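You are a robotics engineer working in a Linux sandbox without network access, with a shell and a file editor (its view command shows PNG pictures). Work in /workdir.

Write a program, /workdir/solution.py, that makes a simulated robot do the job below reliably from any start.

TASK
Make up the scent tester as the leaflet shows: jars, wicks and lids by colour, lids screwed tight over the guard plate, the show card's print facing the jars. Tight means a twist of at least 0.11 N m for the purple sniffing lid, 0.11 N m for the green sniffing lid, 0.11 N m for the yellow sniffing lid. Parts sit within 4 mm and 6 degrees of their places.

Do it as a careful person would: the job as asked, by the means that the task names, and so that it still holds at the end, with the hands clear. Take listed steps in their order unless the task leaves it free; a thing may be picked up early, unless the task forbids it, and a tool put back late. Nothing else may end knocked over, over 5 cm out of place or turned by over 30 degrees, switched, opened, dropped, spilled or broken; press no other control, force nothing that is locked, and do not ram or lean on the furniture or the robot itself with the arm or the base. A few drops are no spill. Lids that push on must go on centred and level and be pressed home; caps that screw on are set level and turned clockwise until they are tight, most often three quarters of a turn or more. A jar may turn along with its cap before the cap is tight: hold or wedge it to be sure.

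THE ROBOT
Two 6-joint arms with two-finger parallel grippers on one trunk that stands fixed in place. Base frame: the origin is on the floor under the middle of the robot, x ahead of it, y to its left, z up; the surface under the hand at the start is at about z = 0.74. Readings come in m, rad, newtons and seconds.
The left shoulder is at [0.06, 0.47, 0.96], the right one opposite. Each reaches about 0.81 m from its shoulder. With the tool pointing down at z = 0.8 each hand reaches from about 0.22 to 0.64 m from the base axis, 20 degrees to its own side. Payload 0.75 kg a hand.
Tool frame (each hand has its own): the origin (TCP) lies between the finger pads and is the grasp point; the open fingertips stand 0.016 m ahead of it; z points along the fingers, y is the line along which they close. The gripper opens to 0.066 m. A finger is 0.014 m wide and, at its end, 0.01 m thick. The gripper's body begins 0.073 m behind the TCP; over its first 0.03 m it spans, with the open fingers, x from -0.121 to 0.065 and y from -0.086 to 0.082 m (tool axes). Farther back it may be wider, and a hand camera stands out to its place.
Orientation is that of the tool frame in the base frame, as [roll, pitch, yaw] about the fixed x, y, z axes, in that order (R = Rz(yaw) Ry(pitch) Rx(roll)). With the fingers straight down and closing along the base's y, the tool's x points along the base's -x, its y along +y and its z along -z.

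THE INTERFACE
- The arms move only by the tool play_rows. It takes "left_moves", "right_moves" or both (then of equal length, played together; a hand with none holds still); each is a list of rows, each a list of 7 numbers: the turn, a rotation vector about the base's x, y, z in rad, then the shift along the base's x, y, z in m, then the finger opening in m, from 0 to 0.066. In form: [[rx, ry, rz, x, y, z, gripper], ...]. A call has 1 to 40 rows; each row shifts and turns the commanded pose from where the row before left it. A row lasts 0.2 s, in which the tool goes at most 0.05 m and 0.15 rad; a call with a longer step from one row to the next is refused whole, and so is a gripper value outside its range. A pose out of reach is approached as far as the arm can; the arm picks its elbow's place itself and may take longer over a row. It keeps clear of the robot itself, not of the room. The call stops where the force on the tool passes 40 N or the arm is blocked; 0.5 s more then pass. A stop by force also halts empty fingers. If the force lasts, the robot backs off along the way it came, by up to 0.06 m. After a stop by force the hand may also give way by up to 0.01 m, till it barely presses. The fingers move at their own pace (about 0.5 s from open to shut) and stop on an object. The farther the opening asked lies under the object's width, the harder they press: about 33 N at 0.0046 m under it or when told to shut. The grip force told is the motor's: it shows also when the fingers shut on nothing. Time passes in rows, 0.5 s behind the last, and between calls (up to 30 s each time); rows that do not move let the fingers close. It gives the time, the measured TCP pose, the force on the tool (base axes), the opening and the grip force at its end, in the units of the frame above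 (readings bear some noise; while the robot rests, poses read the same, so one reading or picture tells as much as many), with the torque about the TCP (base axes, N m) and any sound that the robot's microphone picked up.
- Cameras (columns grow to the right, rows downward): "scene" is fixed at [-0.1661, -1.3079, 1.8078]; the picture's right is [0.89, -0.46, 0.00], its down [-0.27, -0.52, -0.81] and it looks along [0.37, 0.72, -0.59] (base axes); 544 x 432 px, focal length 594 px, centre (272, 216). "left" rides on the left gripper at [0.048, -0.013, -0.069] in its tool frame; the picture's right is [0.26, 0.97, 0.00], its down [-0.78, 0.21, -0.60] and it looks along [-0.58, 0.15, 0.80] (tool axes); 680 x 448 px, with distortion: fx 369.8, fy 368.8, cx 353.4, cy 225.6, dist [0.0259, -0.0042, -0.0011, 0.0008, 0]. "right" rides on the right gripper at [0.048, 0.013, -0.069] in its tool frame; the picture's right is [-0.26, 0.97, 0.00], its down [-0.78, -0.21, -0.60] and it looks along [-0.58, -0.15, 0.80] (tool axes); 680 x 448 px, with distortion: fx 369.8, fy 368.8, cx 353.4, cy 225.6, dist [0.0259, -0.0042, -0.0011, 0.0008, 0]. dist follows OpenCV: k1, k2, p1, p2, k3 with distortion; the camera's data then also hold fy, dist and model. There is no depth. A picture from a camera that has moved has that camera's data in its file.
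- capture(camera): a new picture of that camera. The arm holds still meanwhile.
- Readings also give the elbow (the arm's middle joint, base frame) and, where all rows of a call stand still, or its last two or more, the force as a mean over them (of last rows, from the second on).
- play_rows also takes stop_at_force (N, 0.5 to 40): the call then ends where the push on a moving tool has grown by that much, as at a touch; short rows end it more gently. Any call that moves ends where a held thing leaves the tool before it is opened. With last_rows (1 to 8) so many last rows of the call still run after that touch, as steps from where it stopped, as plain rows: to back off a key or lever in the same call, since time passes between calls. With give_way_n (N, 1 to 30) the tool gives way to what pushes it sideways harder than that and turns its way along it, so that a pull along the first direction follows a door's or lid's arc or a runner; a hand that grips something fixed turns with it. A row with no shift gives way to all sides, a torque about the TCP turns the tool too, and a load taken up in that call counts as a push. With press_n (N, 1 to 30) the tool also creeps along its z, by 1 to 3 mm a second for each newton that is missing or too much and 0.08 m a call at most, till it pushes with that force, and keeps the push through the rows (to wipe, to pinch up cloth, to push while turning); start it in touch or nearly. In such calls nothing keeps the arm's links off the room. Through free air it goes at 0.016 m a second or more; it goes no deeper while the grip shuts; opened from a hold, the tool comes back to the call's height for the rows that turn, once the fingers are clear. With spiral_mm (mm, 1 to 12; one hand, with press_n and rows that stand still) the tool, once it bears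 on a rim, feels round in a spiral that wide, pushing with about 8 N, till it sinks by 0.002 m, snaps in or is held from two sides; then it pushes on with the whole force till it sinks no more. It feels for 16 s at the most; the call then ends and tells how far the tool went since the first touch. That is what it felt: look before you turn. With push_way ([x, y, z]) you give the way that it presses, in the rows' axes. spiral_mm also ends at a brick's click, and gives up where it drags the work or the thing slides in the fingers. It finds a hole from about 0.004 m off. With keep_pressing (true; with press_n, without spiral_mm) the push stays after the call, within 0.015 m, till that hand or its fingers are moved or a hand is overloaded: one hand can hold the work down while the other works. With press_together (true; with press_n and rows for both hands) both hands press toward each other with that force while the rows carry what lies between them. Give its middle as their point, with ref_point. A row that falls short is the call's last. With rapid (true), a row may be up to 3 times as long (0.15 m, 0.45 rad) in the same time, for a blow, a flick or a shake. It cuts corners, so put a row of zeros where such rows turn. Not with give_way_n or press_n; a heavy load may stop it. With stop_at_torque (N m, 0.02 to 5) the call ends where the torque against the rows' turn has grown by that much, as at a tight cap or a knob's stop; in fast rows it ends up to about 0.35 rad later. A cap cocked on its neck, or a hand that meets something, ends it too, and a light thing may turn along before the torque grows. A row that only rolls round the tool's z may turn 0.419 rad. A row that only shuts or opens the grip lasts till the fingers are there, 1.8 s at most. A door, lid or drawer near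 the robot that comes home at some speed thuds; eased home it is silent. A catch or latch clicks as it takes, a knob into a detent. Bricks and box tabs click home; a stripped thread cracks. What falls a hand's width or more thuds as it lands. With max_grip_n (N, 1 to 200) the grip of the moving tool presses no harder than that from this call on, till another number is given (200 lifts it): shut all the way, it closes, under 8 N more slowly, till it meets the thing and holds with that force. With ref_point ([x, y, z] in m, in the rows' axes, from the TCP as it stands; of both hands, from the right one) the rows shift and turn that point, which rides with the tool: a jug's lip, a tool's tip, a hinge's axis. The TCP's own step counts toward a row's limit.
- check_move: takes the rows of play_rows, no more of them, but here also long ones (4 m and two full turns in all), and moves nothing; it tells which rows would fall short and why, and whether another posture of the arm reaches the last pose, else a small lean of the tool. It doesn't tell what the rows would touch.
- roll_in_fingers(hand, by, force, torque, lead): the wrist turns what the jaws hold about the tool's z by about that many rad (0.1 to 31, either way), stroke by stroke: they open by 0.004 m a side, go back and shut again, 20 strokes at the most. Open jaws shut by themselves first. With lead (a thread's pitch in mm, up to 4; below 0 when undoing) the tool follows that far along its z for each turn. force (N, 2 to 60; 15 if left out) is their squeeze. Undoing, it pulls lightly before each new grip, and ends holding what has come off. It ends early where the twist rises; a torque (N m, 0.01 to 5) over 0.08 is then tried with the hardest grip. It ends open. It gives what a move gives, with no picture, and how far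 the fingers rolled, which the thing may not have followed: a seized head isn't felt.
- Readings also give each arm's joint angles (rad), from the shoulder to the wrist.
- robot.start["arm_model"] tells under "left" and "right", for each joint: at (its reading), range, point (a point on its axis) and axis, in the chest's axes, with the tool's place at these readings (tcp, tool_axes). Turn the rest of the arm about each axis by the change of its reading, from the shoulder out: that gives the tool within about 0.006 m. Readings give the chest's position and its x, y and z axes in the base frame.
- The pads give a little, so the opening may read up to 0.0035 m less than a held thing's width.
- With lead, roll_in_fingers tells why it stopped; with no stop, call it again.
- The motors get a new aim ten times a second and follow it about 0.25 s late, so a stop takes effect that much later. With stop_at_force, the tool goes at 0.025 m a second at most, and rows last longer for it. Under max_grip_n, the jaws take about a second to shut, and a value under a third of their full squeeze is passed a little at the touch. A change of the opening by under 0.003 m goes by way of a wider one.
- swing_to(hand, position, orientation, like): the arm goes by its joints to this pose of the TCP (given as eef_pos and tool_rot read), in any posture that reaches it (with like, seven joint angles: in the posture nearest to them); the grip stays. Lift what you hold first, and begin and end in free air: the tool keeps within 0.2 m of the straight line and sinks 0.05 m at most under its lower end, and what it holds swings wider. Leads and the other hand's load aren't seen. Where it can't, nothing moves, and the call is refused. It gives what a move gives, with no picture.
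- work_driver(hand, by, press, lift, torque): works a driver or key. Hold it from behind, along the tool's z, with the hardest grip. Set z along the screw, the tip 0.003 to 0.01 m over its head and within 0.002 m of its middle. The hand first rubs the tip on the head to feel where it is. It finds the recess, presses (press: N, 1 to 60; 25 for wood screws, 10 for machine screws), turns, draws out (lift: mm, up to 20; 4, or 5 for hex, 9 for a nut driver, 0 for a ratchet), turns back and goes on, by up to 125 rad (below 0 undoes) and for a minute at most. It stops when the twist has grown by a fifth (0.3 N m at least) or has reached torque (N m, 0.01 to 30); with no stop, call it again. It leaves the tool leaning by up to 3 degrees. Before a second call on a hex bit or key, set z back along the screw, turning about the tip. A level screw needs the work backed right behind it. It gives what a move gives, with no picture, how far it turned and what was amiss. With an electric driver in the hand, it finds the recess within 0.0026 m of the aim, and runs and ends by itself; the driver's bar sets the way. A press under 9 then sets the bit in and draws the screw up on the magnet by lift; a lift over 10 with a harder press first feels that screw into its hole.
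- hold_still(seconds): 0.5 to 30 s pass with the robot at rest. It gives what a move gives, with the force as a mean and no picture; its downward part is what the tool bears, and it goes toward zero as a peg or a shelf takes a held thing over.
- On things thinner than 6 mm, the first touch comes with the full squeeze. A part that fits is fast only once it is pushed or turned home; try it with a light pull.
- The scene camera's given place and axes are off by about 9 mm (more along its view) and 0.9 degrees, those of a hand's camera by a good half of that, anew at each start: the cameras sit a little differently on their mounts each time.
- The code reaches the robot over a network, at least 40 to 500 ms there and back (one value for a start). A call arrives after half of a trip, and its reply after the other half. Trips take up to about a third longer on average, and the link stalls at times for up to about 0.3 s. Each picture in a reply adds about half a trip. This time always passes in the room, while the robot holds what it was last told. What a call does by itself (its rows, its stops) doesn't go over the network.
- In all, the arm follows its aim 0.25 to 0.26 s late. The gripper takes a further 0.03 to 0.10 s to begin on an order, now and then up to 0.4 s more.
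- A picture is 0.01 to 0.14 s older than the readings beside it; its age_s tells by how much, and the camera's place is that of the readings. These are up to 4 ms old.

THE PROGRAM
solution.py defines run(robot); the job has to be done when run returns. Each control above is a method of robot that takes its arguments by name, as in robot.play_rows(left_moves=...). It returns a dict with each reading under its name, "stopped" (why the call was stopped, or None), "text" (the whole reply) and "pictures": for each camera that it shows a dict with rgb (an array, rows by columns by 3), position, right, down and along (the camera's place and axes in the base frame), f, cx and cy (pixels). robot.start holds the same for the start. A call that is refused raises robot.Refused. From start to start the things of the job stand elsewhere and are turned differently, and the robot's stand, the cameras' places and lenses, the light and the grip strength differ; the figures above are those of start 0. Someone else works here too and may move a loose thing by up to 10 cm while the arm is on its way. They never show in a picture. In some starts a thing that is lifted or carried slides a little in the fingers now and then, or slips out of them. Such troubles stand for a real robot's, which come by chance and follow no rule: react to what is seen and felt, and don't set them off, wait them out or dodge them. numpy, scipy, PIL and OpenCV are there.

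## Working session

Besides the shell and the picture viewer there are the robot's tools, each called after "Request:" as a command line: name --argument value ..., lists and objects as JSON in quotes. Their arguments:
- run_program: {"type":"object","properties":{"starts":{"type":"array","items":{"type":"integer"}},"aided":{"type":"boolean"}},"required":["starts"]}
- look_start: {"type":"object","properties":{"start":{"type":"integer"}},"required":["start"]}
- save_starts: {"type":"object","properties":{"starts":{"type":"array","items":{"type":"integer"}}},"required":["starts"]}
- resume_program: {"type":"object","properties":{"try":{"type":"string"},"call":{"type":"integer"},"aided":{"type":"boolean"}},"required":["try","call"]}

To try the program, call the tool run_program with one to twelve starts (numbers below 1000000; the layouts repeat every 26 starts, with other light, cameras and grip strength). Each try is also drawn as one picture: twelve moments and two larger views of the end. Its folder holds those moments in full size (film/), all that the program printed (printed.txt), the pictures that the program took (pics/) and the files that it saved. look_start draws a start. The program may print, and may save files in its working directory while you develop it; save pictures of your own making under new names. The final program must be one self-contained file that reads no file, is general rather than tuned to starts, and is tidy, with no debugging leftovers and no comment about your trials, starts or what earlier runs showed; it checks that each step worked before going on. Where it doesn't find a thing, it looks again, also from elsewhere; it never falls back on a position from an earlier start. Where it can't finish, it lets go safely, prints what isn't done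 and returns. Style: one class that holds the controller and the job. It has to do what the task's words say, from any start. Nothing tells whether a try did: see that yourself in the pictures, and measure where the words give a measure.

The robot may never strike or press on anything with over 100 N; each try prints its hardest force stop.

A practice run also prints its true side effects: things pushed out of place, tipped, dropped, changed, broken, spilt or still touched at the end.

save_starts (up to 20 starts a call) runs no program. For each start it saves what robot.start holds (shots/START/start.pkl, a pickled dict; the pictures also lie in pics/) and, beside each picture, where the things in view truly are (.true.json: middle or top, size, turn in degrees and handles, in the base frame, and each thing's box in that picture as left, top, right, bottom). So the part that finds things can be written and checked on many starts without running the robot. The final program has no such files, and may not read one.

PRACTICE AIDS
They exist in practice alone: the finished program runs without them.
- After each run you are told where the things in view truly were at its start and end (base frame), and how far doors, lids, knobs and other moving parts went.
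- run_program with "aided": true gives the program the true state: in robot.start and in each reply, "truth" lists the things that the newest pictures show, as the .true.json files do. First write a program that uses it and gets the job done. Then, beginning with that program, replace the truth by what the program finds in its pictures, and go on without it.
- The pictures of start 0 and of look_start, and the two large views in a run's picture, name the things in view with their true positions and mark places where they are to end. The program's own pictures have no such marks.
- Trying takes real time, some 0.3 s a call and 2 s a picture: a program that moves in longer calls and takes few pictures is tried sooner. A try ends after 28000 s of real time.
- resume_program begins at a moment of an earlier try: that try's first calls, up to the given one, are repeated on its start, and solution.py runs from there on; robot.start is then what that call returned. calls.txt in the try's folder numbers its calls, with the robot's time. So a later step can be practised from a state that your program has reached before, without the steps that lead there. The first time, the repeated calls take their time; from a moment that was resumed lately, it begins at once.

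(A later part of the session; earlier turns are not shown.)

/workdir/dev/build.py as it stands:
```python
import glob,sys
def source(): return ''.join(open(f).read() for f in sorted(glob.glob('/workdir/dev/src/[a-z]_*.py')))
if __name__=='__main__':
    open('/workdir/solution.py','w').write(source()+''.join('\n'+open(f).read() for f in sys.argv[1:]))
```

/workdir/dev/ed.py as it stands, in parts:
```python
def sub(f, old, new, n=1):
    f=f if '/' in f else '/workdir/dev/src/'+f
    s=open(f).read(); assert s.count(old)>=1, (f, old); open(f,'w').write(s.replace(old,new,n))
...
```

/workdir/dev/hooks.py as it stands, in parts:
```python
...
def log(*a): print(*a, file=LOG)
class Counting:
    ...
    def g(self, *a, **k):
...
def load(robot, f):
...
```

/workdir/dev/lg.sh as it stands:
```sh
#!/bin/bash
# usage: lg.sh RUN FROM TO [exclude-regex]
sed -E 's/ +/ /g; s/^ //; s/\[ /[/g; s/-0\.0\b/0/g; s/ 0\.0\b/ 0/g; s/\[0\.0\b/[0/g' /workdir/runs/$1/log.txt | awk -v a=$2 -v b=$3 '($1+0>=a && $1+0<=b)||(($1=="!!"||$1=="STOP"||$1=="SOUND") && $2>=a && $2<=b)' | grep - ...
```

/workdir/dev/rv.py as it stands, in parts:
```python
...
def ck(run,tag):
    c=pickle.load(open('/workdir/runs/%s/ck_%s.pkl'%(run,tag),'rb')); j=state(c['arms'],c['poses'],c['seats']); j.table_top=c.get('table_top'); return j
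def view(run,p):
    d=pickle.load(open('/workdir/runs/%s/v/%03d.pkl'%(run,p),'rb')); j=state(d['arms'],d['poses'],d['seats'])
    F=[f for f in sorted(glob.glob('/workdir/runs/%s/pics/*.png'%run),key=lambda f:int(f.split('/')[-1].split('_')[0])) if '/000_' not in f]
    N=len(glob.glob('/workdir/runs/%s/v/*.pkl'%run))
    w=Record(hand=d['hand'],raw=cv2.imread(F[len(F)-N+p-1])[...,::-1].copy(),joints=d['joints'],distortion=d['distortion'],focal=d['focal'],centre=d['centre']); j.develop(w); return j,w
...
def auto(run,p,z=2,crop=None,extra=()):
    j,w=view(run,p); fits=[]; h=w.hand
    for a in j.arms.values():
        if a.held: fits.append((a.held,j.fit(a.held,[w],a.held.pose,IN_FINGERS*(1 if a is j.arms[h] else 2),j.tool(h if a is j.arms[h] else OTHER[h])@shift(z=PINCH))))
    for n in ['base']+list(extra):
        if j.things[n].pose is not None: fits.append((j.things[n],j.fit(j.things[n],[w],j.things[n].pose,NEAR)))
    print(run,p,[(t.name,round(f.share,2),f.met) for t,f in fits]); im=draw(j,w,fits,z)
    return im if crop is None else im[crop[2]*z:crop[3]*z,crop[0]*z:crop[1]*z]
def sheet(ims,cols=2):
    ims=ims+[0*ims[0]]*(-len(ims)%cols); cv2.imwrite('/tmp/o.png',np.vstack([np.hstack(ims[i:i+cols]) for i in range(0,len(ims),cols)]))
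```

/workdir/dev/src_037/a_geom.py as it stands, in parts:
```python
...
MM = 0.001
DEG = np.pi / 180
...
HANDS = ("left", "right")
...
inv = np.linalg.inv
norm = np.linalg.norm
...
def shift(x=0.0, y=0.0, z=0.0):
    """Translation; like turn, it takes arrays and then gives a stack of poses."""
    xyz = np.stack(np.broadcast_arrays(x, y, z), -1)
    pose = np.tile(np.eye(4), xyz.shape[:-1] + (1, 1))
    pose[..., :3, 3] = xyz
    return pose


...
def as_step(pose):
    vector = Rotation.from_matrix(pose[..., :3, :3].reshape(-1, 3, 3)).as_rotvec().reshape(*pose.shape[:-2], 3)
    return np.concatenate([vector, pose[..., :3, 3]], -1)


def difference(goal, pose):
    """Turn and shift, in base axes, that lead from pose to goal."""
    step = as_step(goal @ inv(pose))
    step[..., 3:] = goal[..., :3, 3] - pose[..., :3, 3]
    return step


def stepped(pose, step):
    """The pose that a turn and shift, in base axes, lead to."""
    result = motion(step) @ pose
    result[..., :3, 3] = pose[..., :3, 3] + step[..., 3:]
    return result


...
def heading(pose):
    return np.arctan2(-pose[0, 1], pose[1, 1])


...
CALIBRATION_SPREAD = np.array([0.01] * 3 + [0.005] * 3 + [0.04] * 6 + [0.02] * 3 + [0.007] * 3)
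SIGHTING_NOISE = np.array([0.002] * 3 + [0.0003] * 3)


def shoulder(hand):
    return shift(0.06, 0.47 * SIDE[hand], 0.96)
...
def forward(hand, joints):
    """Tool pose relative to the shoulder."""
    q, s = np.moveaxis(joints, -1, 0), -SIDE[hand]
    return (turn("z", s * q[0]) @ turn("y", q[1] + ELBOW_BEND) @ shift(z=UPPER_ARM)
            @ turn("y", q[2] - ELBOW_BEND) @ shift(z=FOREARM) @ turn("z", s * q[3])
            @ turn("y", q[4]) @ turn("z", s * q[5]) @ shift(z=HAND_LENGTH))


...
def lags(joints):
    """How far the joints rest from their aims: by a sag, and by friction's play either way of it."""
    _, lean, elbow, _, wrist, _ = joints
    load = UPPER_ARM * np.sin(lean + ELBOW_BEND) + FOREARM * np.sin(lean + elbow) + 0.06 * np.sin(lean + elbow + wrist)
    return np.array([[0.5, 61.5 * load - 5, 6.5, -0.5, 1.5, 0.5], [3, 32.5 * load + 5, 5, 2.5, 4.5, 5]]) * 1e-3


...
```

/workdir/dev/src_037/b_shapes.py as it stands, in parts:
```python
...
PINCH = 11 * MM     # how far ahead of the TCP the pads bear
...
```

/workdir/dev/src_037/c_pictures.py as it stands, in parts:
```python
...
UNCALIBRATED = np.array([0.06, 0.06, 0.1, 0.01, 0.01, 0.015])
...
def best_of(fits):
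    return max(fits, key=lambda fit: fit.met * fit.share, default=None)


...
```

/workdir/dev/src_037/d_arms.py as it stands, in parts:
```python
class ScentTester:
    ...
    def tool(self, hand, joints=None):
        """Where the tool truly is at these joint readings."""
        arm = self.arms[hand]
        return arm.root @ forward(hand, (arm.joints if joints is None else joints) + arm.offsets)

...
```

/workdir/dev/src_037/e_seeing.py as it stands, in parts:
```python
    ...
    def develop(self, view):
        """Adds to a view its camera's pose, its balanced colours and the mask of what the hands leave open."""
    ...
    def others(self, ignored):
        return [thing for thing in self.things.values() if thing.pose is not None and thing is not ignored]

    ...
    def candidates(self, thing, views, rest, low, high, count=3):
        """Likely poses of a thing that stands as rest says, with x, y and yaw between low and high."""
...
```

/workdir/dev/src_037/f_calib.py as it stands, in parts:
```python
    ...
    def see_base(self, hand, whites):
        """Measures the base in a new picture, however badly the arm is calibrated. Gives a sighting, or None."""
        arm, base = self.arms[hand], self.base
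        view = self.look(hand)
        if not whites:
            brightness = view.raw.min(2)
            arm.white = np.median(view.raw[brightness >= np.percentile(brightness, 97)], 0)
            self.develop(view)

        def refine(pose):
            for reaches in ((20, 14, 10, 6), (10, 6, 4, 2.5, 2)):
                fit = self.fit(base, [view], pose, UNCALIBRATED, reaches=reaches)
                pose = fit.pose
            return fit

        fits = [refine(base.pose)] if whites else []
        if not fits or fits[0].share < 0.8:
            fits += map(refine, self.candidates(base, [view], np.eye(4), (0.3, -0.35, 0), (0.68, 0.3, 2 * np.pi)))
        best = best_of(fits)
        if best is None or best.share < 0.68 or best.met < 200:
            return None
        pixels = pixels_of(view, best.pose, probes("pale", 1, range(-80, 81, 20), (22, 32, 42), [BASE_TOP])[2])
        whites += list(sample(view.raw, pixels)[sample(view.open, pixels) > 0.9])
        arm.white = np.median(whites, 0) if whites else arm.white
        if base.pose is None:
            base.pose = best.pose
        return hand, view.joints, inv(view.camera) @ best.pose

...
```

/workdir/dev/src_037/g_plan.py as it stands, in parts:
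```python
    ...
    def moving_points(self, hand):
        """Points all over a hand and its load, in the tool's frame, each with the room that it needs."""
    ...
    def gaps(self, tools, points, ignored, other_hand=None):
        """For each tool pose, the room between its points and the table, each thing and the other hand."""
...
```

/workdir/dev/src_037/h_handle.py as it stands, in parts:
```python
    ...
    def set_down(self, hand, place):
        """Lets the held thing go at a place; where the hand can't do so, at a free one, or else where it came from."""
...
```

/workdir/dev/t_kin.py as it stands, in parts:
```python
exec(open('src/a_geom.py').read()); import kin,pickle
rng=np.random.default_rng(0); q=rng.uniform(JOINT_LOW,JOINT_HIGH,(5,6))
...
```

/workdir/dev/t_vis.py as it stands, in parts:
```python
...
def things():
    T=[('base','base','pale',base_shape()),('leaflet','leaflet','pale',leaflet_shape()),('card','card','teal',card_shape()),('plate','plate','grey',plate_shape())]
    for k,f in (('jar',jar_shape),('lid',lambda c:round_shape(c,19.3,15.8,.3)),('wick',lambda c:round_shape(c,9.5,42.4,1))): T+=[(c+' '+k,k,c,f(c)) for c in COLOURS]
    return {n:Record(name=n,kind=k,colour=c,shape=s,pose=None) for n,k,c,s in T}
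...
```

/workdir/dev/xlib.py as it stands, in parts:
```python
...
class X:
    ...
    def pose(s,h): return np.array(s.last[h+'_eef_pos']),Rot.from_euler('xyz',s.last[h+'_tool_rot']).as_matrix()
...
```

View /tmp/o.png

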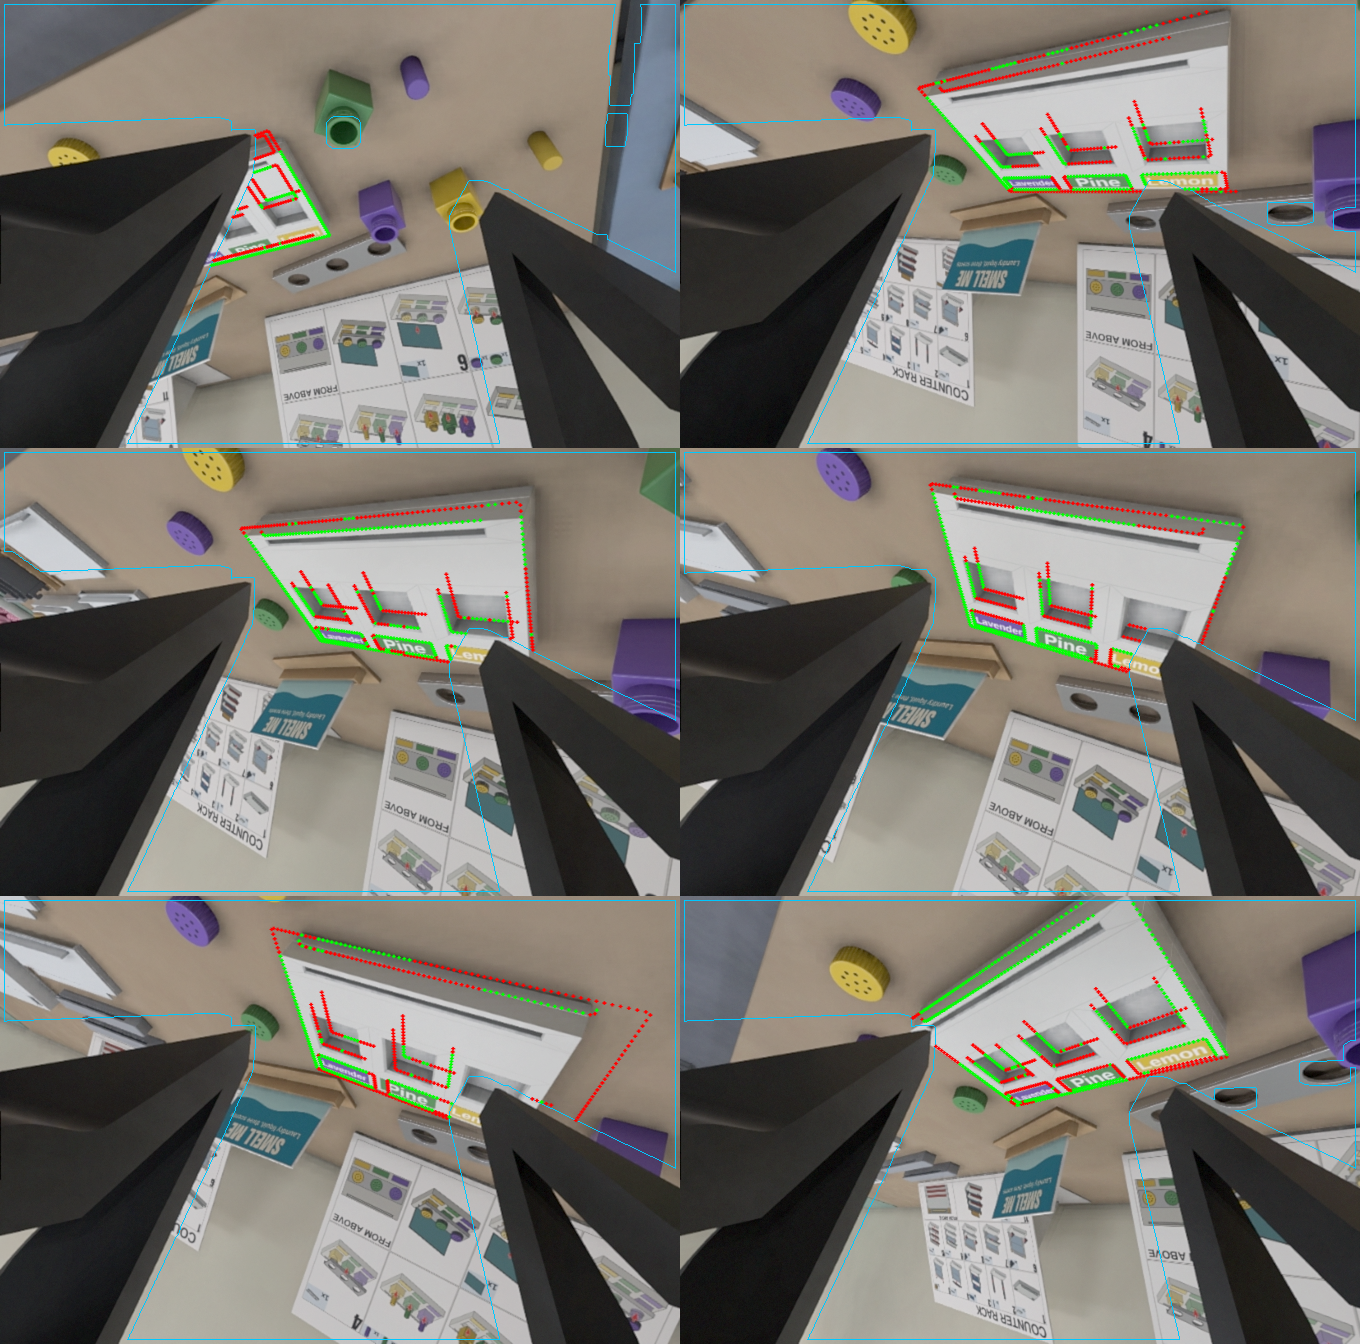

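```bash
cd /workdir/dev; cat > t_cal5.py <<'E'
from rv import *
import re,random
rng=np.random.default_rng(1)
def search(j,w,n,ang):
    base=j.base; cam=w.camera
    def refine(pose):
        for reaches in ((20, 14, 10, 6), (10, 6, 4, 2.5, 2)):
            fit = j.fit(base, [w], pose, UNCALIBRATED, reaches=reaches); pose = fit.pose
        return fit
    out=[]
    for k,(x,y) in enumerate([(0,0)]+[(ang*np.cos(a),ang*np.sin(a)) for a in np.arange(n)*2*np.pi/n]):
        w.camera=stepped(cam,np.array([x,y,0,0,0,0]))
        for f in map(refine,j.candidates(base,[w],np.eye(4),(0.3,-0.35,0),(0.68,0.3,2*np.pi))):
            f.seen=inv(w.camera)@f.pose; f.k=k; out.append(f)
        if out and best_of(out).share>=0.8: break
    w.camera=cam
    return out
runs=sorted(glob.glob('/workdir/runs/03[67]_*'))[int(sys.argv[1])::2]
res=[]
for r in runs:
    run=r.split('/')[-1]; log=open(r+'/log.txt').read()
    n=int(re.search(r'(\d+) p\d+ +[\d.]+ calibrate CK',log)[1]); jc=ck(run,'%04d'%n)
    ps=[(int(m[1]),m[2]) for m in re.finditer(r'p(\d+) +[\d.]+ see_base (\w+)',log)]
    firsts=[next(p for p,h in ps if h==hh) for hh in HANDS]
    for p in firsts+[ps[3][0]]:
        j,w=view(run,p); a=jc.arms[w.hand]
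        brightness = w.raw.min(2); j.arms[w.hand].white = np.median(w.raw[brightness >= np.percentile(brightness, 97)], 0); j.develop(w)
        true=a.root@forward(w.hand,w.joints+a.offsets)@a.mount; seen=inv(true)@jc.base.pose
        v=rng.normal(size=3); v*=rng.uniform(5,8.5)*DEG/norm(v); d=rng.normal(size=3)*0.009
        w.camera=stepped(true,np.r_[v,d]); t=time.time()
        out=search(j,w,6,0.09); ok=lambda f: f is not None and f.share>=0.68 and f.met>=200
        b0=best_of([f for f in out if f.k==0]); b=best_of(out)
        right=b is not None and norm(as_step(inv(seen)@b.seen)*(1,1,1,5,5,5))<0.06
        res.append((ok(b0),ok(b),ok(b) and not right))
        if not ok(b0) or not right: print(run,p,'%.2f'%(b0.share if b0 else 0),'->',b and '%.2f %d k%d'%(b.share,b.met,b.k),right,'%.1fs'%(time.time()-t),flush=True)
print(len(res),np.sum(res,0))
E
python3 t_cal5.py 0 > /tmp/a0 2>&1 & python3 t_cal5.py 1 > /tmp/a1 2>&1; wait; cat /tmp/a0 /tmp/a1
```

```text
037_start264 4 0.27 -> 0.93 651 k2 True 4.0s
037_start274 4 0.00 -> 0.29 70 k2 False 2.5s
36 [34 35  0]
036_start241 1 0.43 -> 0.96 567 k1 True 2.7s
037_start263 4 0.28 -> 0.94 608 k5 True 7.1s
36 [34 36  0]
```

```bash
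cd /workdir/dev; python3 - <<'E'
from ed import sub
sub('f_calib.py','''        if not fits or fits[0].share < 0.8:
            fits += map(refine, self.candidates(base, [view], np.eye(4), (0.3, -0.35, 0), (0.68, 0.3, 2 * np.pi)))
''','''        for tilt in CAMERA_TILTS:
            if fits and best_of(fits).share > 0.8:
                break
            tilted = Record(**{**vars(view), "camera": stepped(view.camera, tilt)})
            poses = self.candidates(base, [tilted], np.eye(4), (0.3, -0.35, 0), (0.68, 0.3, 2 * np.pi))
            fits += [refine(view.camera @ inv(tilted.camera) @ pose) for pose in poses]
''')
sub('a_geom.py','''SIGHTING_NOISE = np.array([0.002] * 3 + [0.0003] * 3)
''','''SIGHTING_NOISE = np.array([0.002] * 3 + [0.0003] * 3)
# Guesses at how a camera that isn't calibrated yet is tilted from where it is read.
CAMERA_TILTS = np.array([[0] * 6] + [[np.cos(a), np.sin(a), 0, 0, 0, 0] for a in np.arange(6) * np.pi / 3]) * 5 * DEG
''')
E
cat > t_x.py <<'E'
from rv import *
P=pickle.load(open('/workdir/runs/037_start264/plays.pkl','rb'))
j=ck('037_start264','0498')
for p in P:
    if 500<=p[0]<=541:
        n,h,aim,q,held,bias=p[:6]
        T=lambda q: (j.tool(h,q)@shift(z=PINCH))[:3,3]/MM
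        print(n,h[0],'aim',aim.round(3).tolist(),'q-aim',((q-aim)*1e3).round(),'pos',T(q),'want', T(p[6]) if len(p)>6 else '', 'bias',bias[3:]/MM)
E
python3 t_x.py; grep -E '^(51[3-9]|52[0-9]|53[0-5])\b' ../runs/037_start264/calls.txt | cut -c1-220
```

```text
500 l aim [0.878, 1.016, 0.563, -0.094, 1.503, 1.566] q-aim [ -1.00   8.00  15.00  -0.00   1.00  -6.00] pos [458.71  35.17 847.05] want [459.86  34.18 848.36] bias [  1.05   2.50  -0.43]
502 l aim [0.868, 1.04, 0.626, -0.092, 1.416, 1.571] q-aim [  4.00  20.00 -29.00  -3.00  25.00  -5.00] pos [463.43  34.07 819.98] want [462.15  35.10 818.18] bias [  0.72   2.78  -0.85]
503 l aim [0.87, 1.039, 0.605, -0.093, 1.434, 1.567] q-aim [  2.00  20.00  -3.00  -2.00   4.00   5.00] pos [463.13  34.18 819.09] want [462.40  35.27 817.20] bias [  1.09   2.46  -0.32]
504 l aim [0.871, 1.035, 0.605, -0.093, 1.435, 1.563] q-aim [  2.00  26.00  -8.00  -2.00   6.00   2.00] pos [463.13  34.20 819.01] want [462.27  35.19 817.42] bias [  1.30   2.15   0.27]
505 l aim [0.871, 1.034, 0.601, -0.094, 1.438, 1.564] q-aim [  1.00  24.00   3.00  -1.00   3.00   2.00] pos [462.50  35.02 818.94] want [462.28  35.19 817.37] bias [  1.54   1.86   0.75]
506 l aim [0.872, 1.031, 0.608, -0.094, 1.431, 1.564] q-aim [  0.00  29.00  -8.00   0.00  13.00   0.00] pos [462.47  35.23 818.64] want [462.32  35.21 817.24] bias [  1.60   1.81   1.23]
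508 l aim [0.848, 0.867, 0.88, -0.039, 1.185, 0.652] q-aim [  2.00  56.00   5.00  -2.00   4.00   7.00] pos [461.91  36.07 813.55] want [462.20  35.14 815.78] bias [  1.65   1.82   1.65]
509 l aim [0.807, 0.897, 0.906, 0.087, 1.157, -0.327] q-aim [  4.00   5.00  28.00  -4.00 -18.00   7.00] pos [461.44  36.17 811.58] want [462.20  35.14 815.38] bias [  1.65   1.82   1.65]
510 l aim [0.777, 0.988, 0.728, 0.17, 1.327, -1.267] q-aim [  4.00   6.00  23.00  -3.00 -11.00   4.00] pos [461.36  35.79 812.45] want [462.20  35.14 814.98] bias [  1.65   1.82   1.65]
511 l aim [0.777, 1.044, 0.618, 0.173, 1.419, -1.561] q-aim [  3.00  -0.00  33.00  -3.00 -19.00   3.00] pos [461.34  35.63 812.56] want [462.20  35.14 814.85] bias [  1.65   1.82   1.65]
512 l aim [0.779, 1.013, 0.645, 0.17, 1.399, -1.558] q-aim [  1.00  35.00   3.00  -3.00   1.00   1.00] pos [461.56  35.35 811.17] want  bias [  1.65   1.82   1.65]
514 l aim [0.872, 1.039, 0.614, -0.092, 1.428, 1.572] q-aim [ -1.00   4.00  25.00   1.00 -12.00  -5.00] pos [461.58  35.65 817.16] want [462.20  35.14 819.18] bias [  1.65   1.82   1.65]
517 l aim [0.849, 0.868, 0.882, -0.039, 1.182, 0.653] q-aim [  5.00  50.00   1.00  -7.00   8.00  11.00] pos [462.05  34.75 816.96] want [461.98  34.97 814.44] bias [  1.47   1.97   1.04]
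518 l aim [0.807, 0.898, 0.907, 0.087, 1.154, -0.327] q-aim [  6.00   4.00  10.00  -7.00   1.00  12.00] pos [461.77  34.40 816.19] want [461.98  34.97 814.04] bias [  1.47   1.97   1.04]
519 l aim [0.778, 0.99, 0.73, 0.17, 1.324, -1.267] q-aim [  4.00   4.00  11.00  -4.00  -2.00  13.00] pos [462.04  34.77 815.32] want [461.98  34.97 813.64] bias [  1.47   1.97   1.04]
520 l aim [0.777, 1.045, 0.621, 0.173, 1.416, -1.561] q-aim [  1.00   5.00  11.00   2.00  -6.00   4.00] pos [462.54  34.04 815.18] want [461.98  34.97 813.50] bias [  1.47   1.97   1.04]
521 l aim [0.777, 1.018, 0.626, 0.176, 1.408, -1.557] q-aim [  0.00  26.00  14.00  -0.00  -2.00   0.00] pos [462.45  34.22 816.36] want  bias [  1.47   1.97   1.04]
523 l aim [0.872, 1.04, 0.617, -0.092, 1.424, 1.573] q-aim [ -1.00   5.00  20.00   0.00  -8.00  -2.00] pos [461.58  35.45 816.47] want [461.98  34.97 817.84] bias [  1.47   1.97   1.04]
525 l aim [0.872, 1.03, 0.628, -0.091, 1.41, 1.572] q-aim [  0.00  17.00   3.00  -0.00   9.00  -1.00] pos [461.79  35.15 816.67] want [461.89  35.07 816.47] bias [  1.36   2.11   0.63]
526 l aim [0.871, 1.027, 0.625, -0.091, 1.415, 1.571] q-aim [  0.00  21.00   2.00  -0.00   7.00  -0.00] pos [461.79  34.95 817.47] want [461.79  35.15 816.67] bias [  1.34   2.13   0.68]
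527 l aim [0.871, 1.024, 0.634, -0.091, 1.407, 1.571] q-aim [  1.00  27.00  -5.00   2.00   9.00   1.00] pos [461.49  34.02 815.23] want [461.74  34.96 814.94] bias [  1.34   2.07   0.92]
528 l aim [0.872, 1.023, 0.626, -0.09, 1.412, 1.571] q-aim [  0.00  25.00 -10.00   0.00  14.00   1.00] pos [462.76  32.86 820.97] want [461.49  34.02 815.23] bias [  1.26   1.80   1.02]
529 l aim [0.872, 1.046, 0.627, -0.094, 1.413, 1.571] q-aim [  0.00  12.00  12.00   4.00  -7.00  -1.00] pos [460.90  35.28 808.19] want [461.82  34.99 814.50] bias [  1.62   1.47   2.76]
530 l aim [0.872, 0.997, 0.619, -0.093, 1.418, 1.571] q-aim [  1.00  54.00 -26.00   1.00  15.00   1.00] pos [465.19  30.58 825.99] want [461.83  34.98 813.76] bias [  1.37   1.55   0.87]
531 l aim [0.872, 1.02, 0.586, -0.091, 1.431, 1.571] q-aim [  1.00  31.00 -21.00  -0.00  21.00   2.00] pos [466.69  28.80 834.52] want  bias [  2.32   0.29   4.59]
533 l aim [0.88, 0.967, 0.446, -0.091, 1.591, 1.555] q-aim [  1.00  53.00  11.00  -2.00   2.00   3.00] pos [460.49  29.08 885.36] want [463.69  27.41 884.21] bias [  2.32   0.29   4.59]
535 l aim [0.873, 1.027, 0.562, -0.09, 1.493, 1.565] q-aim [  1.00  17.00   6.00   2.00   3.00  -4.00] pos [460.28  34.99 837.92] want [460.42  33.14 844.79] bias [  1.84   0.17   5.10]
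537 l aim [0.87, 1.045, 0.625, -0.093, 1.412, 1.571] q-aim [  1.00  18.00 -14.00   3.00  17.00  -4.00] pos [462.31  34.79 813.58] want [462.29  34.68 815.38] bias [  1.85   0.69   3.03]
539 l aim [0.849, 0.872, 0.879, -0.039, 1.18, 0.652] q-aim [  4.00  51.00  17.00  -8.00  -7.00  11.00] pos [461.99  35.85 810.28] want [462.34  34.72 812.98] bias [  1.88   0.72   2.48]
540 l aim [0.807, 0.902, 0.905, 0.087, 1.152, -0.327] q-aim [  4.00   4.00  29.00  -4.00 -18.00   6.00] pos [461.12  35.56 808.88] want [462.34  34.72 812.58] bias [  1.88   0.72   2.48]
541 l aim [0.778, 0.994, 0.726, 0.17, 1.323, -1.268] q-aim [  2.00   2.00  37.00   2.00 -24.00  -0.00] pos [461.15  35.63 807.51] want [462.34  34.72 812.18] bias [  1.88   0.72   2.48]
513 954.3 s play_rows
514 961.3 s play_rows
515 961.4 s capture
516 963.9 s play_rows
517 966.7 s play_rows
518 969.6 s play_rows
519 972.4 s play_rows
520 974.0 s play_rows
521 975.1 s play_rows
522 976.3 s play_rows
523 983.3 s play_rows
524 983.5 s capture
525 985.1 s play_rows
526 986.3 s play_rows
527 987.7 s play_rows
528 988.9 s play_rows
529 990.1 s play_rows
530 991.4 s play_rows
531 992.4 s play_rows
532 993.4 s play_rows
533 995.6 s play_rows
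534 996.7 s play_rows
535 998.7 s play_rows
```

```bash
cd /workdir/runs; for f in 0*/log.txt; do grep -HE "slipped|left the tool" $f | grep '!!' | cut -c1-170; done; ls -d 0* | cut -c1-3 | uniq -c | tr '\n' ' '
```

```text
019_start17/log.txt:!! 113 play the yellow jar has slipped from the fingers
024_start21/log.txt:!! 211 play the right arm was stopped: stopped in row 7 (right hand): the held thing left the tool; the commanded pose is now the measured one
024_start4/log.txt:!! 524 play the card has slipped from the fingers
025_start11/log.txt:!! 89 p33 play the green jar has slipped from the fingers [green jar 0.93/112]
025_start6/log.txt:!! 120 p40 play the yellow jar has slipped from the fingers [yellow jar 0.99/98]
027_start1/log.txt:!! 64 p27 play the purple jar has slipped from the fingers [purple jar 0.96/111]
027_start1/log.txt:!! 119 p44 play the green jar has slipped from the fingers [green jar 0.98/102]
027_start2/log.txt:!! 66 p27 play the purple jar has slipped from the fingers [purple jar 0.99/101]
027_start2/log.txt:!! 131 p49 play the green jar has slipped from the fingers [green jar 0.99/104]
027_start2/log.txt:!! 207 p71 play the yellow jar has slipped from the fingers [yellow jar 0.90/112]
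028_start0/log.txt:!! 64 p27 play the purple jar has slipped from the fingers [purple jar 0.89/79]
028_start0/log.txt:!! 127 p45 play the green jar has slipped from the fingers [green jar 0.79/106][green jar 0.62/110]
028_start0/log.txt:!! 185 p62 play the yellow jar has slipped from the fingers [yellow jar 0.95/103]
028_start0/log.txt:!! 242 p79 play the purple wick has slipped from the fingers [purple wick 1.00/39]
028_start0/log.txt:!! 326 p102 play the yellow wick has slipped from the fingers [yellow wick 0.97/34]
028_start0/log.txt:!! 382 p119 play the plate has slipped from the fingers [plate 0.94/79]
028_start0/log.txt:!! 415 p129 play the right arm was stopped: stopped in row 5 (right hand): the held thing left the tool; the commanded pose is now the measured one [pl
028_start1/log.txt:!! 66 p27 play the purple jar has slipped from the fingers [purple jar 0.96/113]
028_start1/log.txt:!! 125 p44 play the green jar has slipped from the fingers [green jar 0.98/102]
028_start1/log.txt:!! 241 p86 play the yellow jar has slipped from the fingers [yellow jar 0.93/107]
028_start1/log.txt:!! 293 p103 play the purple wick has slipped from the fingers [purple wick 0.97/35]
028_start1/log.txt:!! 388 p131 play the yellow wick has slipped from the fingers [yellow wick 1.00/36]
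028_start1/log.txt:!! 444 p148 play the plate has slipped from the fingers [plate 0.84/299]
028_start15/log.txt:!! 64 p27 play the purple jar has slipped from the fingers [purple jar 0.99/107]
028_start15/log.txt:!! 124 p44 play the green jar has slipped from the fingers [green jar 0.99/99]
028_start15/log.txt:!! 175 p61 play the yellow jar has slipped from the fingers [yellow jar 0.97/100]
028_start15/log.txt:!! 229 p78 play the purple wick has slipped from the fingers [purple wick 0.94/35]
028_start15/log.txt:!! 308 p101 play the yellow wick has slipped from the fingers [yellow wick 0.97/35]
028_start2/log.txt:!! 64 p27 play the purple jar has slipped from the fingers [purple jar 1.00/101]
028_start2/log.txt:!! 336 p140 play the green jar has slipped from the fingers [green jar 0.98/104]
028_start20/log.txt:!! 64 p27 play the purple jar has slipped from the fingers [purple jar 0.95/109]
028_start8/log.txt:!! 66 p27 play the purple jar has slipped from the fingers [purple jar 0.90/94]
028_start8/log.txt:!! 118 p44 play the green jar has slipped from the fingers [green jar 0.99/107]
028_start8/log.txt:!! 172 p61 play the yellow jar has slipped from the fingers [yellow jar 0.95/111]
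028_start8/log.txt:!! 253 p83 play the purple wick has slipped from the fingers [purple wick 0.90/41]
028_start8/log.txt:!! 332 p106 play the yellow wick has slipped from the fingers [yellow wick 1.00/32]
028_start8/log.txt:!! 392 p124 play the plate has slipped from the fingers [plate 0.88/50]
029_start17/log.txt:!! 260 p72 play the plate has slipped from the fingers [plate 0.72/78]
029_start17/log.txt:!! 262 p72 play the left arm was stopped: stopped in row 1 (left hand): the held thing left the tool; the commanded pose is now the measured one [plat
029_start9/log.txt:!! 111 p38 play the yellow jar has slipped from the fingers [yellow jar 0.92/131]
030_start31/log.txt:!! 118 p39 play the left arm was stopped: stopped in row 5 (left hand): the held thing left the tool; the commanded pose is now the measured one [yell
030_start41/log.txt:!! 90 p33 play the left arm was stopped: stopped in row 10 (left hand): the held thing left the tool; the commanded pose is now the measured one [gree
030_start43/log.txt:!! 580 p120 play the right arm was stopped: stopped in row 29 (right hand): the held thing left the tool; the commanded pose is now the measured one [
034_start151/log.txt:!! 64 p27 play the purple jar has slipped from the fingers [purple jar 0.95/107]
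036_start250/log.txt:!! 379 p93 play the right arm was stopped: stopped in row 2 (right hand): the held thing left the tool; the commanded pose is now the measured one [b
037_start261/log.txt:!! 62 p26 play the purple jar has slipped from the fingers [purple jar 0.95/128]
037_start277/log.txt:!! 270 p82 play the left arm was stopped: stopped in row 20 (left hand): the held thing left the tool; the commanded pose is now the measured one [pl
      1 003       1 004       3 005       3 006       1 007       2 008       8 009       3 010       1 011       1 012       1 013       1 014       1 015       1 016       2 017       3 018       6 019       4 020       6 021       1 022       1 023       4 024      12 025       6 026       2 027       6 028       4 029      12 030       1 031       1 032       8 033      12 034      12 035      12 036      12 037 
```

```bash
cd /workdir/dev; ./lg.sh 029_start17 240 275; ./lg.sh 037_start277 255 271; n=$(grep -n 'plan ======== plate' ../runs/035_start225/log.txt | head -1 | awk '{print $2}'); ./lg.sh 035_start225 $n $((n+25)); cat > t_x.py <<'E'
from rv import *
j,w=view('037_start277',82); a=j.arms['left']; print(inv(a.grip)@shift(z=PINCH), a.opening)
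sheet([auto('037_start277',p,1,extra=['plate'] if p<82 else []) for p in (80,81,82)],2)
E
python3 t_x.py
```

```text
240 p69 settle r[0.1 0.1 0.4] t[-0.2 0.7 1.5]
241 p69 slide r[-0.3 0.1 -0.1] t[0.2 -0.7 -2.3] Fz 2
241 p69 sink yellow wick to -6 True n=0 (-0.2 1.0 -3.6)
242 p69 slide r[-0.2 0.1 0.2] t[0.4 0.5 -0.5] Fz 3
242 p69 sink yellow wick to -10 True n=0 (-0.3 -0.4 -9.5)
243 p69 slide r[-0.2 0.2 0.3] t[0.1 0.6 -1.9] Fz 4
243 p69 sink yellow wick to -29 True n=0 (0.0 -0.4 -27.1)
243 p69 lower yellow wick True -0.1
245 p69 fingers 33.6 -> 33.3 0.1N
247 p69 fingers 66.0 -> 65.7 0.0N
248 p70 sight base share 0.97 met 94 n1 r[0 0.1 0] t[-0.2 -0.1 -0.3]
248 p70 advance CK yellow wick done True cpu 82
248 p70 plan ======== plate left cost 9.2 air tilt -30 w 8 sq False
249 p70 travel right r[0 0.5 0.3] t[-0.3 1.5 0] q[0.23 -0.54 2.21 0.02 1.48 0.20]
250 p70 travel left r[0.2 0.2 -0.1] t[1.9 -0.1 1.7] q[0.55 0.96 0.98 0.49 0.73 1.92]
251 p71 sight plate share 0.74 met 90 n1 r[0 0.1 0.1] t[0.8 0.2 -0.2]
252 p71 slide r[0 0 0] t[1.3 -1.1 0.1] Fz 3
253 p71 settle r[0.2 0.2 0.1] t[0.3 -0.2 -0.7]
254 p72 sight plate share 0.72 met 56 n1 r[0 0 -0.2] t[-0.2 -0.8 -0.5]
255 p72 slide r[0 0.1 -0.1] t[2.0 1.1 -1.4] Fz 4
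258 p72 settle r[0 0.7 -0.2] t[-1.5 -0.8 -2.6]
259 p72 fingers 0 -> 7.2 33.4N
!! 260 play the plate has slipped from the fingers [plate 0.72/78]
STOP 261 in row 1 (left hand): the held thing left the tool; the commanded pose is now the measured one
262 p72 anchor left True [0.56 -1.07 2.70 -0.49 -5.76 0.51]
!! 262 play the left arm was stopped: stopped in row 1 (left hand): the held thing left the tool; the commanded pose is now the measured one [plate 0.
264 p72 fingers 16.1 -> 16.0 0.1N
266 p72 fingers 66.0 -> 65.5 0.2N
266 p72 recover ok
267 p72 travel left r[-0.1 0.1 0] t[1.4 0.6 0.5] q[1.01 0.30 1.37 0.00 1.39 0.49]
269 p73 travel left r[-0.1 0 -0.2] t[-1.3 1.3 0.9] q[0.69 0.13 1.52 0.11 1.58 0.67]
271 p74 travel left r[0 0 0.1] t[0.5 0.3 -0.4] q[0.63 0.48 1.11 0.08 1.41 -0.10]
273 p75 travel left r[0.1 -0.2 0] t[0.4 -0.8 0.2] q[0.73 0.66 0.80 -0.09 1.64 1.29]
275 p76 travel left r[0.2 0.1 -0.1] t[-2.8 1.4 -2.2] q[0.23 -0.53 2.19 0.06 1.49 0.31]
255 p79 sight base share 0.98 met 99 n1 r[0 0 0] t[-0.1 -0.3 -0.3]
255 p79 advance CK yellow wick done True cpu 81
255 p79 plan ======== plate left cost 9.2 table tilt -22 w 8 sq False
256 p79 travel right r[0 0 0.5] t[-0.2 1.0 -1.4] q[0.23 -0.53 2.20 0.02 1.49 0.21]
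257 p79 travel left r[0.2 -0.1 -0.1] t[0.8 -0.6 0.6] q[0.61 0.96 0.97 0.22 0.72 2.14]
258 p80 sight plate share 0.70 met 85 n5 r[0.1 0 0.1] t[0.2 0.1 0.7]
259 p80 slide r[0.1 -0.1 0] t[-0.5 -0.5 -0.2] Fz 2
259 p80 settle r[0.1 -0.1 0] t[-0.3 -0.6 -1.2]
260 p81 sight plate share 0.72 met 60 n5 r[0 0 -0.1] t[0.2 -0.4 0]
261 p81 slide r[0 0.1 0.2] t[-0.6 -0.3 -2.6] Fz 6
264 p81 settle r[0.3 0.6 0] t[-1.5 0.2 -3.4]
265 p81 fingers 0 -> 7.4 33.2N
266 p81 slide r[-0.8 -0.8 -0.2] t[2.6 -2.5 5.5] Fz -6
267 p82 measure_held plate share 0.85 met 41 n1 r[-0.3 -0.3 -0.2] t[-1.0 -0.7 1.8]
267 p82 advance CK plate done False cpu 87
267 p82 plan ======== plate left cost 4.7 table held
STOP 269 in row 20 (left hand): the held thing left the tool; the commanded pose is now the measured one
SOUND 269 thud']
270 p82 anchor left True [-0.14 -0.78 1.68 0.26 -2.05 -1.81]
!! 270 play the left arm was stopped: stopped in row 20 (left hand): the held thing left the tool; the commanded pose is now the measured one [plate 0
224 p65 sight base share 0.73 met 41 n5 r[0 0 -0.3] t[-0.1 0.7 0.3]
224 p65 advance CK yellow wick done True cpu 104
224 p65 plan ======== plate left cost 9.3 table tilt -22 w 8 sq False
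225 p65 travel left r[0 -0.2 -0.2] t[-1.0 -1.7 -0.7] q[0.59 1.02 0.83 0.26 0.88 2.12]
226 p66 sight plate share 0.84 met 115 n1 r[0.1 0 0.1] t[1.6 0.2 0.5]
227 p66 slide r[0.1 0 0] t[0.4 0.4 1.7] Fz 2
227 p66 settle r[0.1 0 0] t[0.5 0.3 0.8]
228 p67 sight plate share 0.74 met 71 n5 r[0 0 0] t[-0.1 -0.4 -0.2]
229 p67 slide r[0 0.3 0] t[0.3 1.1 -1.6] Fz 6
232 p67 settle r[0 0.1 0.1] t[0 -0.5 -3.4]
233 p67 fingers 0 -> 7.5 25.5N
234 p67 slide r[0 0.1 -0.1] t[0.2 -0.7 0.1] Fz -5
235 p68 measure_held plate share 0.93 met 65 n1 r[-0.5 -0.2 0.5] t[0.1 -0.6 2.4]
235 p68 advance CK plate done False cpu 113
235 p68 plan ======== plate left cost 4.7 table held
237 p68 travel left r[0.7 0 0.2] t[1.6 0.2 1.4] q[1.01 0.90 1.09 -0.29 1.36 -0.91]
238 p69 measure_held plate share 0.87 met 62 n1 r[-0.2 0.1 0] t[-0.1 -0.1 0.1]
239 p69 settle r[0.9 0.2 0] t[-0.2 -0.3 2.4]
240 p69 slide r[0.3 0 -0.2] t[0.4 1.3 -2.5] Fz 5
242 p69 fingers 16.5 -> 16.8 0.1N
244 p69 fingers 66.0 -> 65.9 0.0N
245 p70 sight plate share 0.63 met 73 n5 r[0 0 0.2] t[0.1 -0.8 -0.4]
245 p70 advance CK plate done False cpu 122
245 p70 plan ======== plate right cost 2.0 direct tilt 23 w 49 sq True
246 p70 travel left r[0.3 0.1 0] t[1.0 0.5 -1.7] q[0.22 -0.54 2.20 0.06 1.49 0.28]
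247 p70 travel right r[0.3 0.2 -0.4] t[0.8 0.9 2.3] q[1.06 0.93 0.98 0.00 0.85 -0.02]
248 p71 sight plate share 0.88 met 257 n1 r[0.2 0 0.1] t[1.0 1.2 -0.8]
249 p71 slide r[-0.5 0.1 0] t[-0.5 -0.6 -1.9] Fz 3
249 p71 settle r[-0.5 0.1 0] t[-0.4 -0.5 -2.9]
[[ -0.92   0.00  -0.38   0.07]
 [  0.00   1.00   0.00   0.02]
 [  0.38   0.00  -0.92   0.01]
 [  0.00   0.00   0.00   1.00]] 0.0074
037_start277 80 [('base', np.float64(1.0), 6), ('plate', np.float64(0.7), 85)]
037_start277 81 [('base', 0.0, 0), ('plate', np.float64(0.72), 60)]
037_start277 82 [('plate', np.float64(0.85), 41), ('base', 0.0, 0)]
```

View /tmp/o.png

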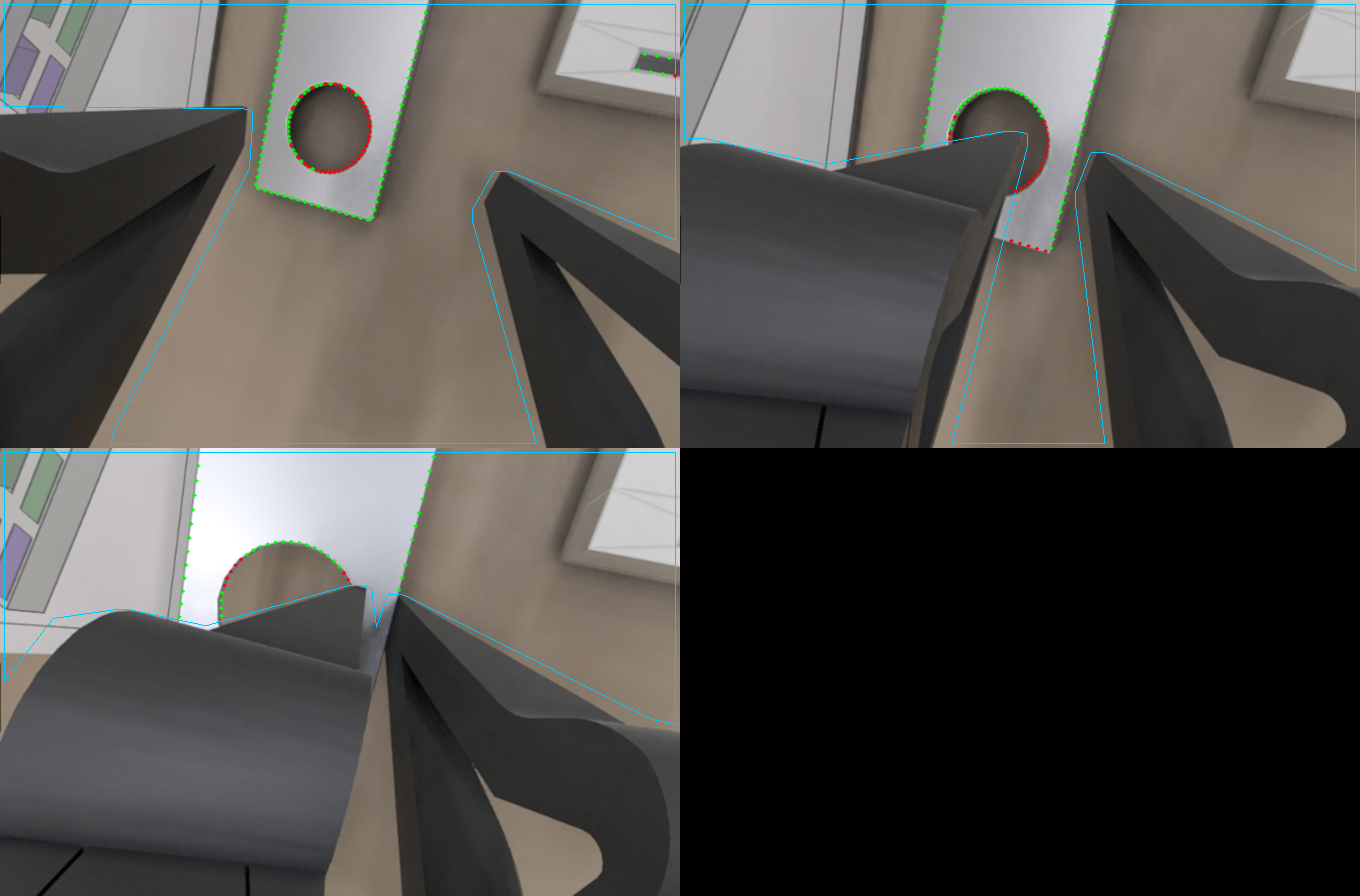

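```bash
cd /workdir/dev; cat > t_x.py <<'E'
from rv import *
j=ck('037_start277','0267'); pl=j.things['plate']
for t in j.things.values(): t.tried=[]; t.misses=0
plan=j.plan(pl); print(plan.stop[:3,3],heading(plan.stop)/DEG, 'from',pl.pose[:3,3],heading(pl.pose)/DEG)
class Stop(Exception): pass
def play(hand,aims,**k):
    arm=j.arms[hand]; poses=forward(hand,np.array([arm.aim,*aims])); n=0
    pts=j.moving_points(hand); names=['table']+[t.name for t in j.others(pl)]
    for a,step in zip(aims,difference(poses[1:],poses[:-1])):
        n+=int(max(norm(step[:3]) / 0.145, norm(step[3:]) / 0.048)) + 1
        T=j.tool(hand,a+lags(a)[0]); g=j.gaps(T[None],pts,pl)[0]; P=T@arm.grip
        print(n,'%.1f deg %.0f mm'%(norm(step[:3])/DEG,norm(step[3:])/MM),(P[:3,3]/MM).round(),'yaw %.0f'%(heading(P)/DEG),'up',P[2,:3].round(2),names[g.argmin()],(g.min()/MM).round())
    raise Stop
j.play=play
try: j.set_down('left',plan.stop)
except Stop: pass
E
python3 t_x.py; grep -E '^(26[5-9]|270) ' ../runs/037_start277/calls.txt
```

```text
[  0.40   0.14   0.74] 59.99999999999999 from [  0.62  -0.01   0.78] 93.10221250008202
1 0.6 deg 25 mm [628.00 -12.00 823.00] yaw 94 up [ -0.00  -0.34   0.94] base 39.0
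2 0.3 deg 28 mm [629.00 -13.00 851.00] yaw 94 up [ -0.00  -0.34   0.94] base 39.0
3 0.2 deg 28 mm [628.00 -13.00 879.00] yaw 94 up [ -0.00  -0.34   0.94] base 39.0
4 0.2 deg 28 mm [627.00 -12.00 907.00] yaw 94 up [ -0.00  -0.34   0.94] base 39.0
5 0.2 deg 28 mm [624.00  -9.00 934.00] yaw 94 up [ -0.00  -0.35   0.94] base 39.0
6 0.2 deg 28 mm [620.00  -5.00 962.00] yaw 94 up [ -0.00  -0.35   0.94] base 39.0
7 0.0 deg 0 mm [620.00  -5.00 962.00] yaw 94 up [ -0.00  -0.35   0.94] base 39.0
9 9.3 deg 14 mm [599.00 -12.00 950.00] yaw 84 up [  0.08  -0.37   0.92] base 39.0
11 8.5 deg 9 mm [582.00 -15.00 944.00] yaw 75 up [  0.15  -0.39   0.91] base 39.0
13 8.5 deg 9 mm [565.00 -16.00 937.00] yaw 66 up [  0.23  -0.39   0.89] base 39.0
15 8.5 deg 9 mm [548.00 -16.00 931.00] yaw 57 up [  0.30  -0.38   0.87] base 39.0
17 8.4 deg 9 mm [532.00 -14.00 924.00] yaw 48 up [  0.36  -0.37   0.86] base 39.0
19 8.4 deg 9 mm [516.00 -10.00 918.00] yaw 39 up [  0.42  -0.33   0.84] base 39.0
21 8.4 deg 9 mm [501.00  -5.00 913.00] yaw 30 up [  0.47  -0.30   0.83] base 39.0
23 8.4 deg 8 mm [486.00   1.00 908.00] yaw 22 up [  0.51  -0.25   0.82] base 39.0
25 8.4 deg 8 mm [473.00   8.00 904.00] yaw 14 up [  0.55  -0.20   0.81] base 39.0
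27 8.4 deg 8 mm [460.00  17.00 901.00] yaw 6 up [  0.57  -0.14   0.81] base 39.0
29 8.4 deg 8 mm [449.00  26.00 898.00] yaw -2 up [  0.58  -0.08   0.81] base 39.0
31 8.4 deg 8 mm [438.00  36.00 896.00] yaw -9 up [  0.58  -0.02   0.81] base 39.0
33 8.4 deg 8 mm [429.00  46.00 895.00] yaw -17 up [  0.57   0.03   0.82] base 39.0
35 8.3 deg 8 mm [421.00  56.00 896.00] yaw -25 up [  0.55   0.08   0.83] base 39.0
37 8.3 deg 8 mm [414.00  67.00 896.00] yaw -33 up [  0.52   0.13   0.84] base 39.0
39 8.3 deg 8 mm [409.00  77.00 898.00] yaw -41 up [  0.48   0.17   0.86] base 39.0
40 8.3 deg 8 mm [404.00  87.00 901.00] yaw -49 up [  0.44   0.20   0.88] base 39.0
41 8.3 deg 8 mm [401.00  97.00 904.00] yaw -57 up [  0.39   0.22   0.89] base 39.0
42 8.3 deg 8 mm [398.00 106.00 908.00] yaw -65 up [  0.34   0.23   0.91] base 39.0
43 8.2 deg 8 mm [397.00 114.00 913.00] yaw -74 up [  0.28   0.23   0.93] base 39.0
44 8.2 deg 8 mm [396.00 121.00 918.00] yaw -82 up [  0.23   0.22   0.95] base 39.0
45 8.2 deg 8 mm [396.00 127.00 923.00] yaw -90 up [  0.17   0.20   0.97] base 39.0
46 8.2 deg 7 mm [396.00 132.00 929.00] yaw -98 up [  0.12   0.16   0.98] base 39.0
47 8.1 deg 7 mm [397.00 136.00 935.00] yaw -106 up [  0.08   0.12   0.99] base 39.0
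48 8.1 deg 7 mm [398.00 139.00 940.00] yaw -113 up [  0.04   0.07   1.00] base 39.0
49 8.1 deg 7 mm [399.00 140.00 946.00] yaw -120 up [  0.00   0.01   1.00] base 39.0
50 0.0 deg 0 mm [399.00 140.00 946.00] yaw -120 up [  0.00   0.01   1.00] base 39.0
52 2.0 deg 51 mm [402.00 138.00 896.00] yaw -120 up [ -0.01  -0.02   1.00] base 39.0
53 0.2 deg 28 mm [403.00 137.00 869.00] yaw -120 up [ -0.02  -0.02   1.00] base 39.0
54 0.2 deg 28 mm [403.00 137.00 841.00] yaw -120 up [ -0.02  -0.02   1.00] base 39.0
55 0.2 deg 28 mm [402.00 138.00 813.00] yaw -120 up [ -0.02  -0.02   1.00] base 39.0
56 0.2 deg 28 mm [400.00 140.00 786.00] yaw -120 up [ -0.01  -0.02   1.00] base 36.0
57 0.3 deg 28 mm [397.00 144.00 758.00] yaw -120 up [ -0.01  -0.02   1.00] table 17.0
58 0.0 deg 0 mm [397.00 144.00 758.00] yaw -120 up [ -0.01  -0.02   1.00] table 17.0
265 560.3 s play_rows
266 562.1 s play_rows
267 562.4 s capture
268 575.6 s play_rows
269 580.4 s play_rows
270 581.4 s swing_to
```

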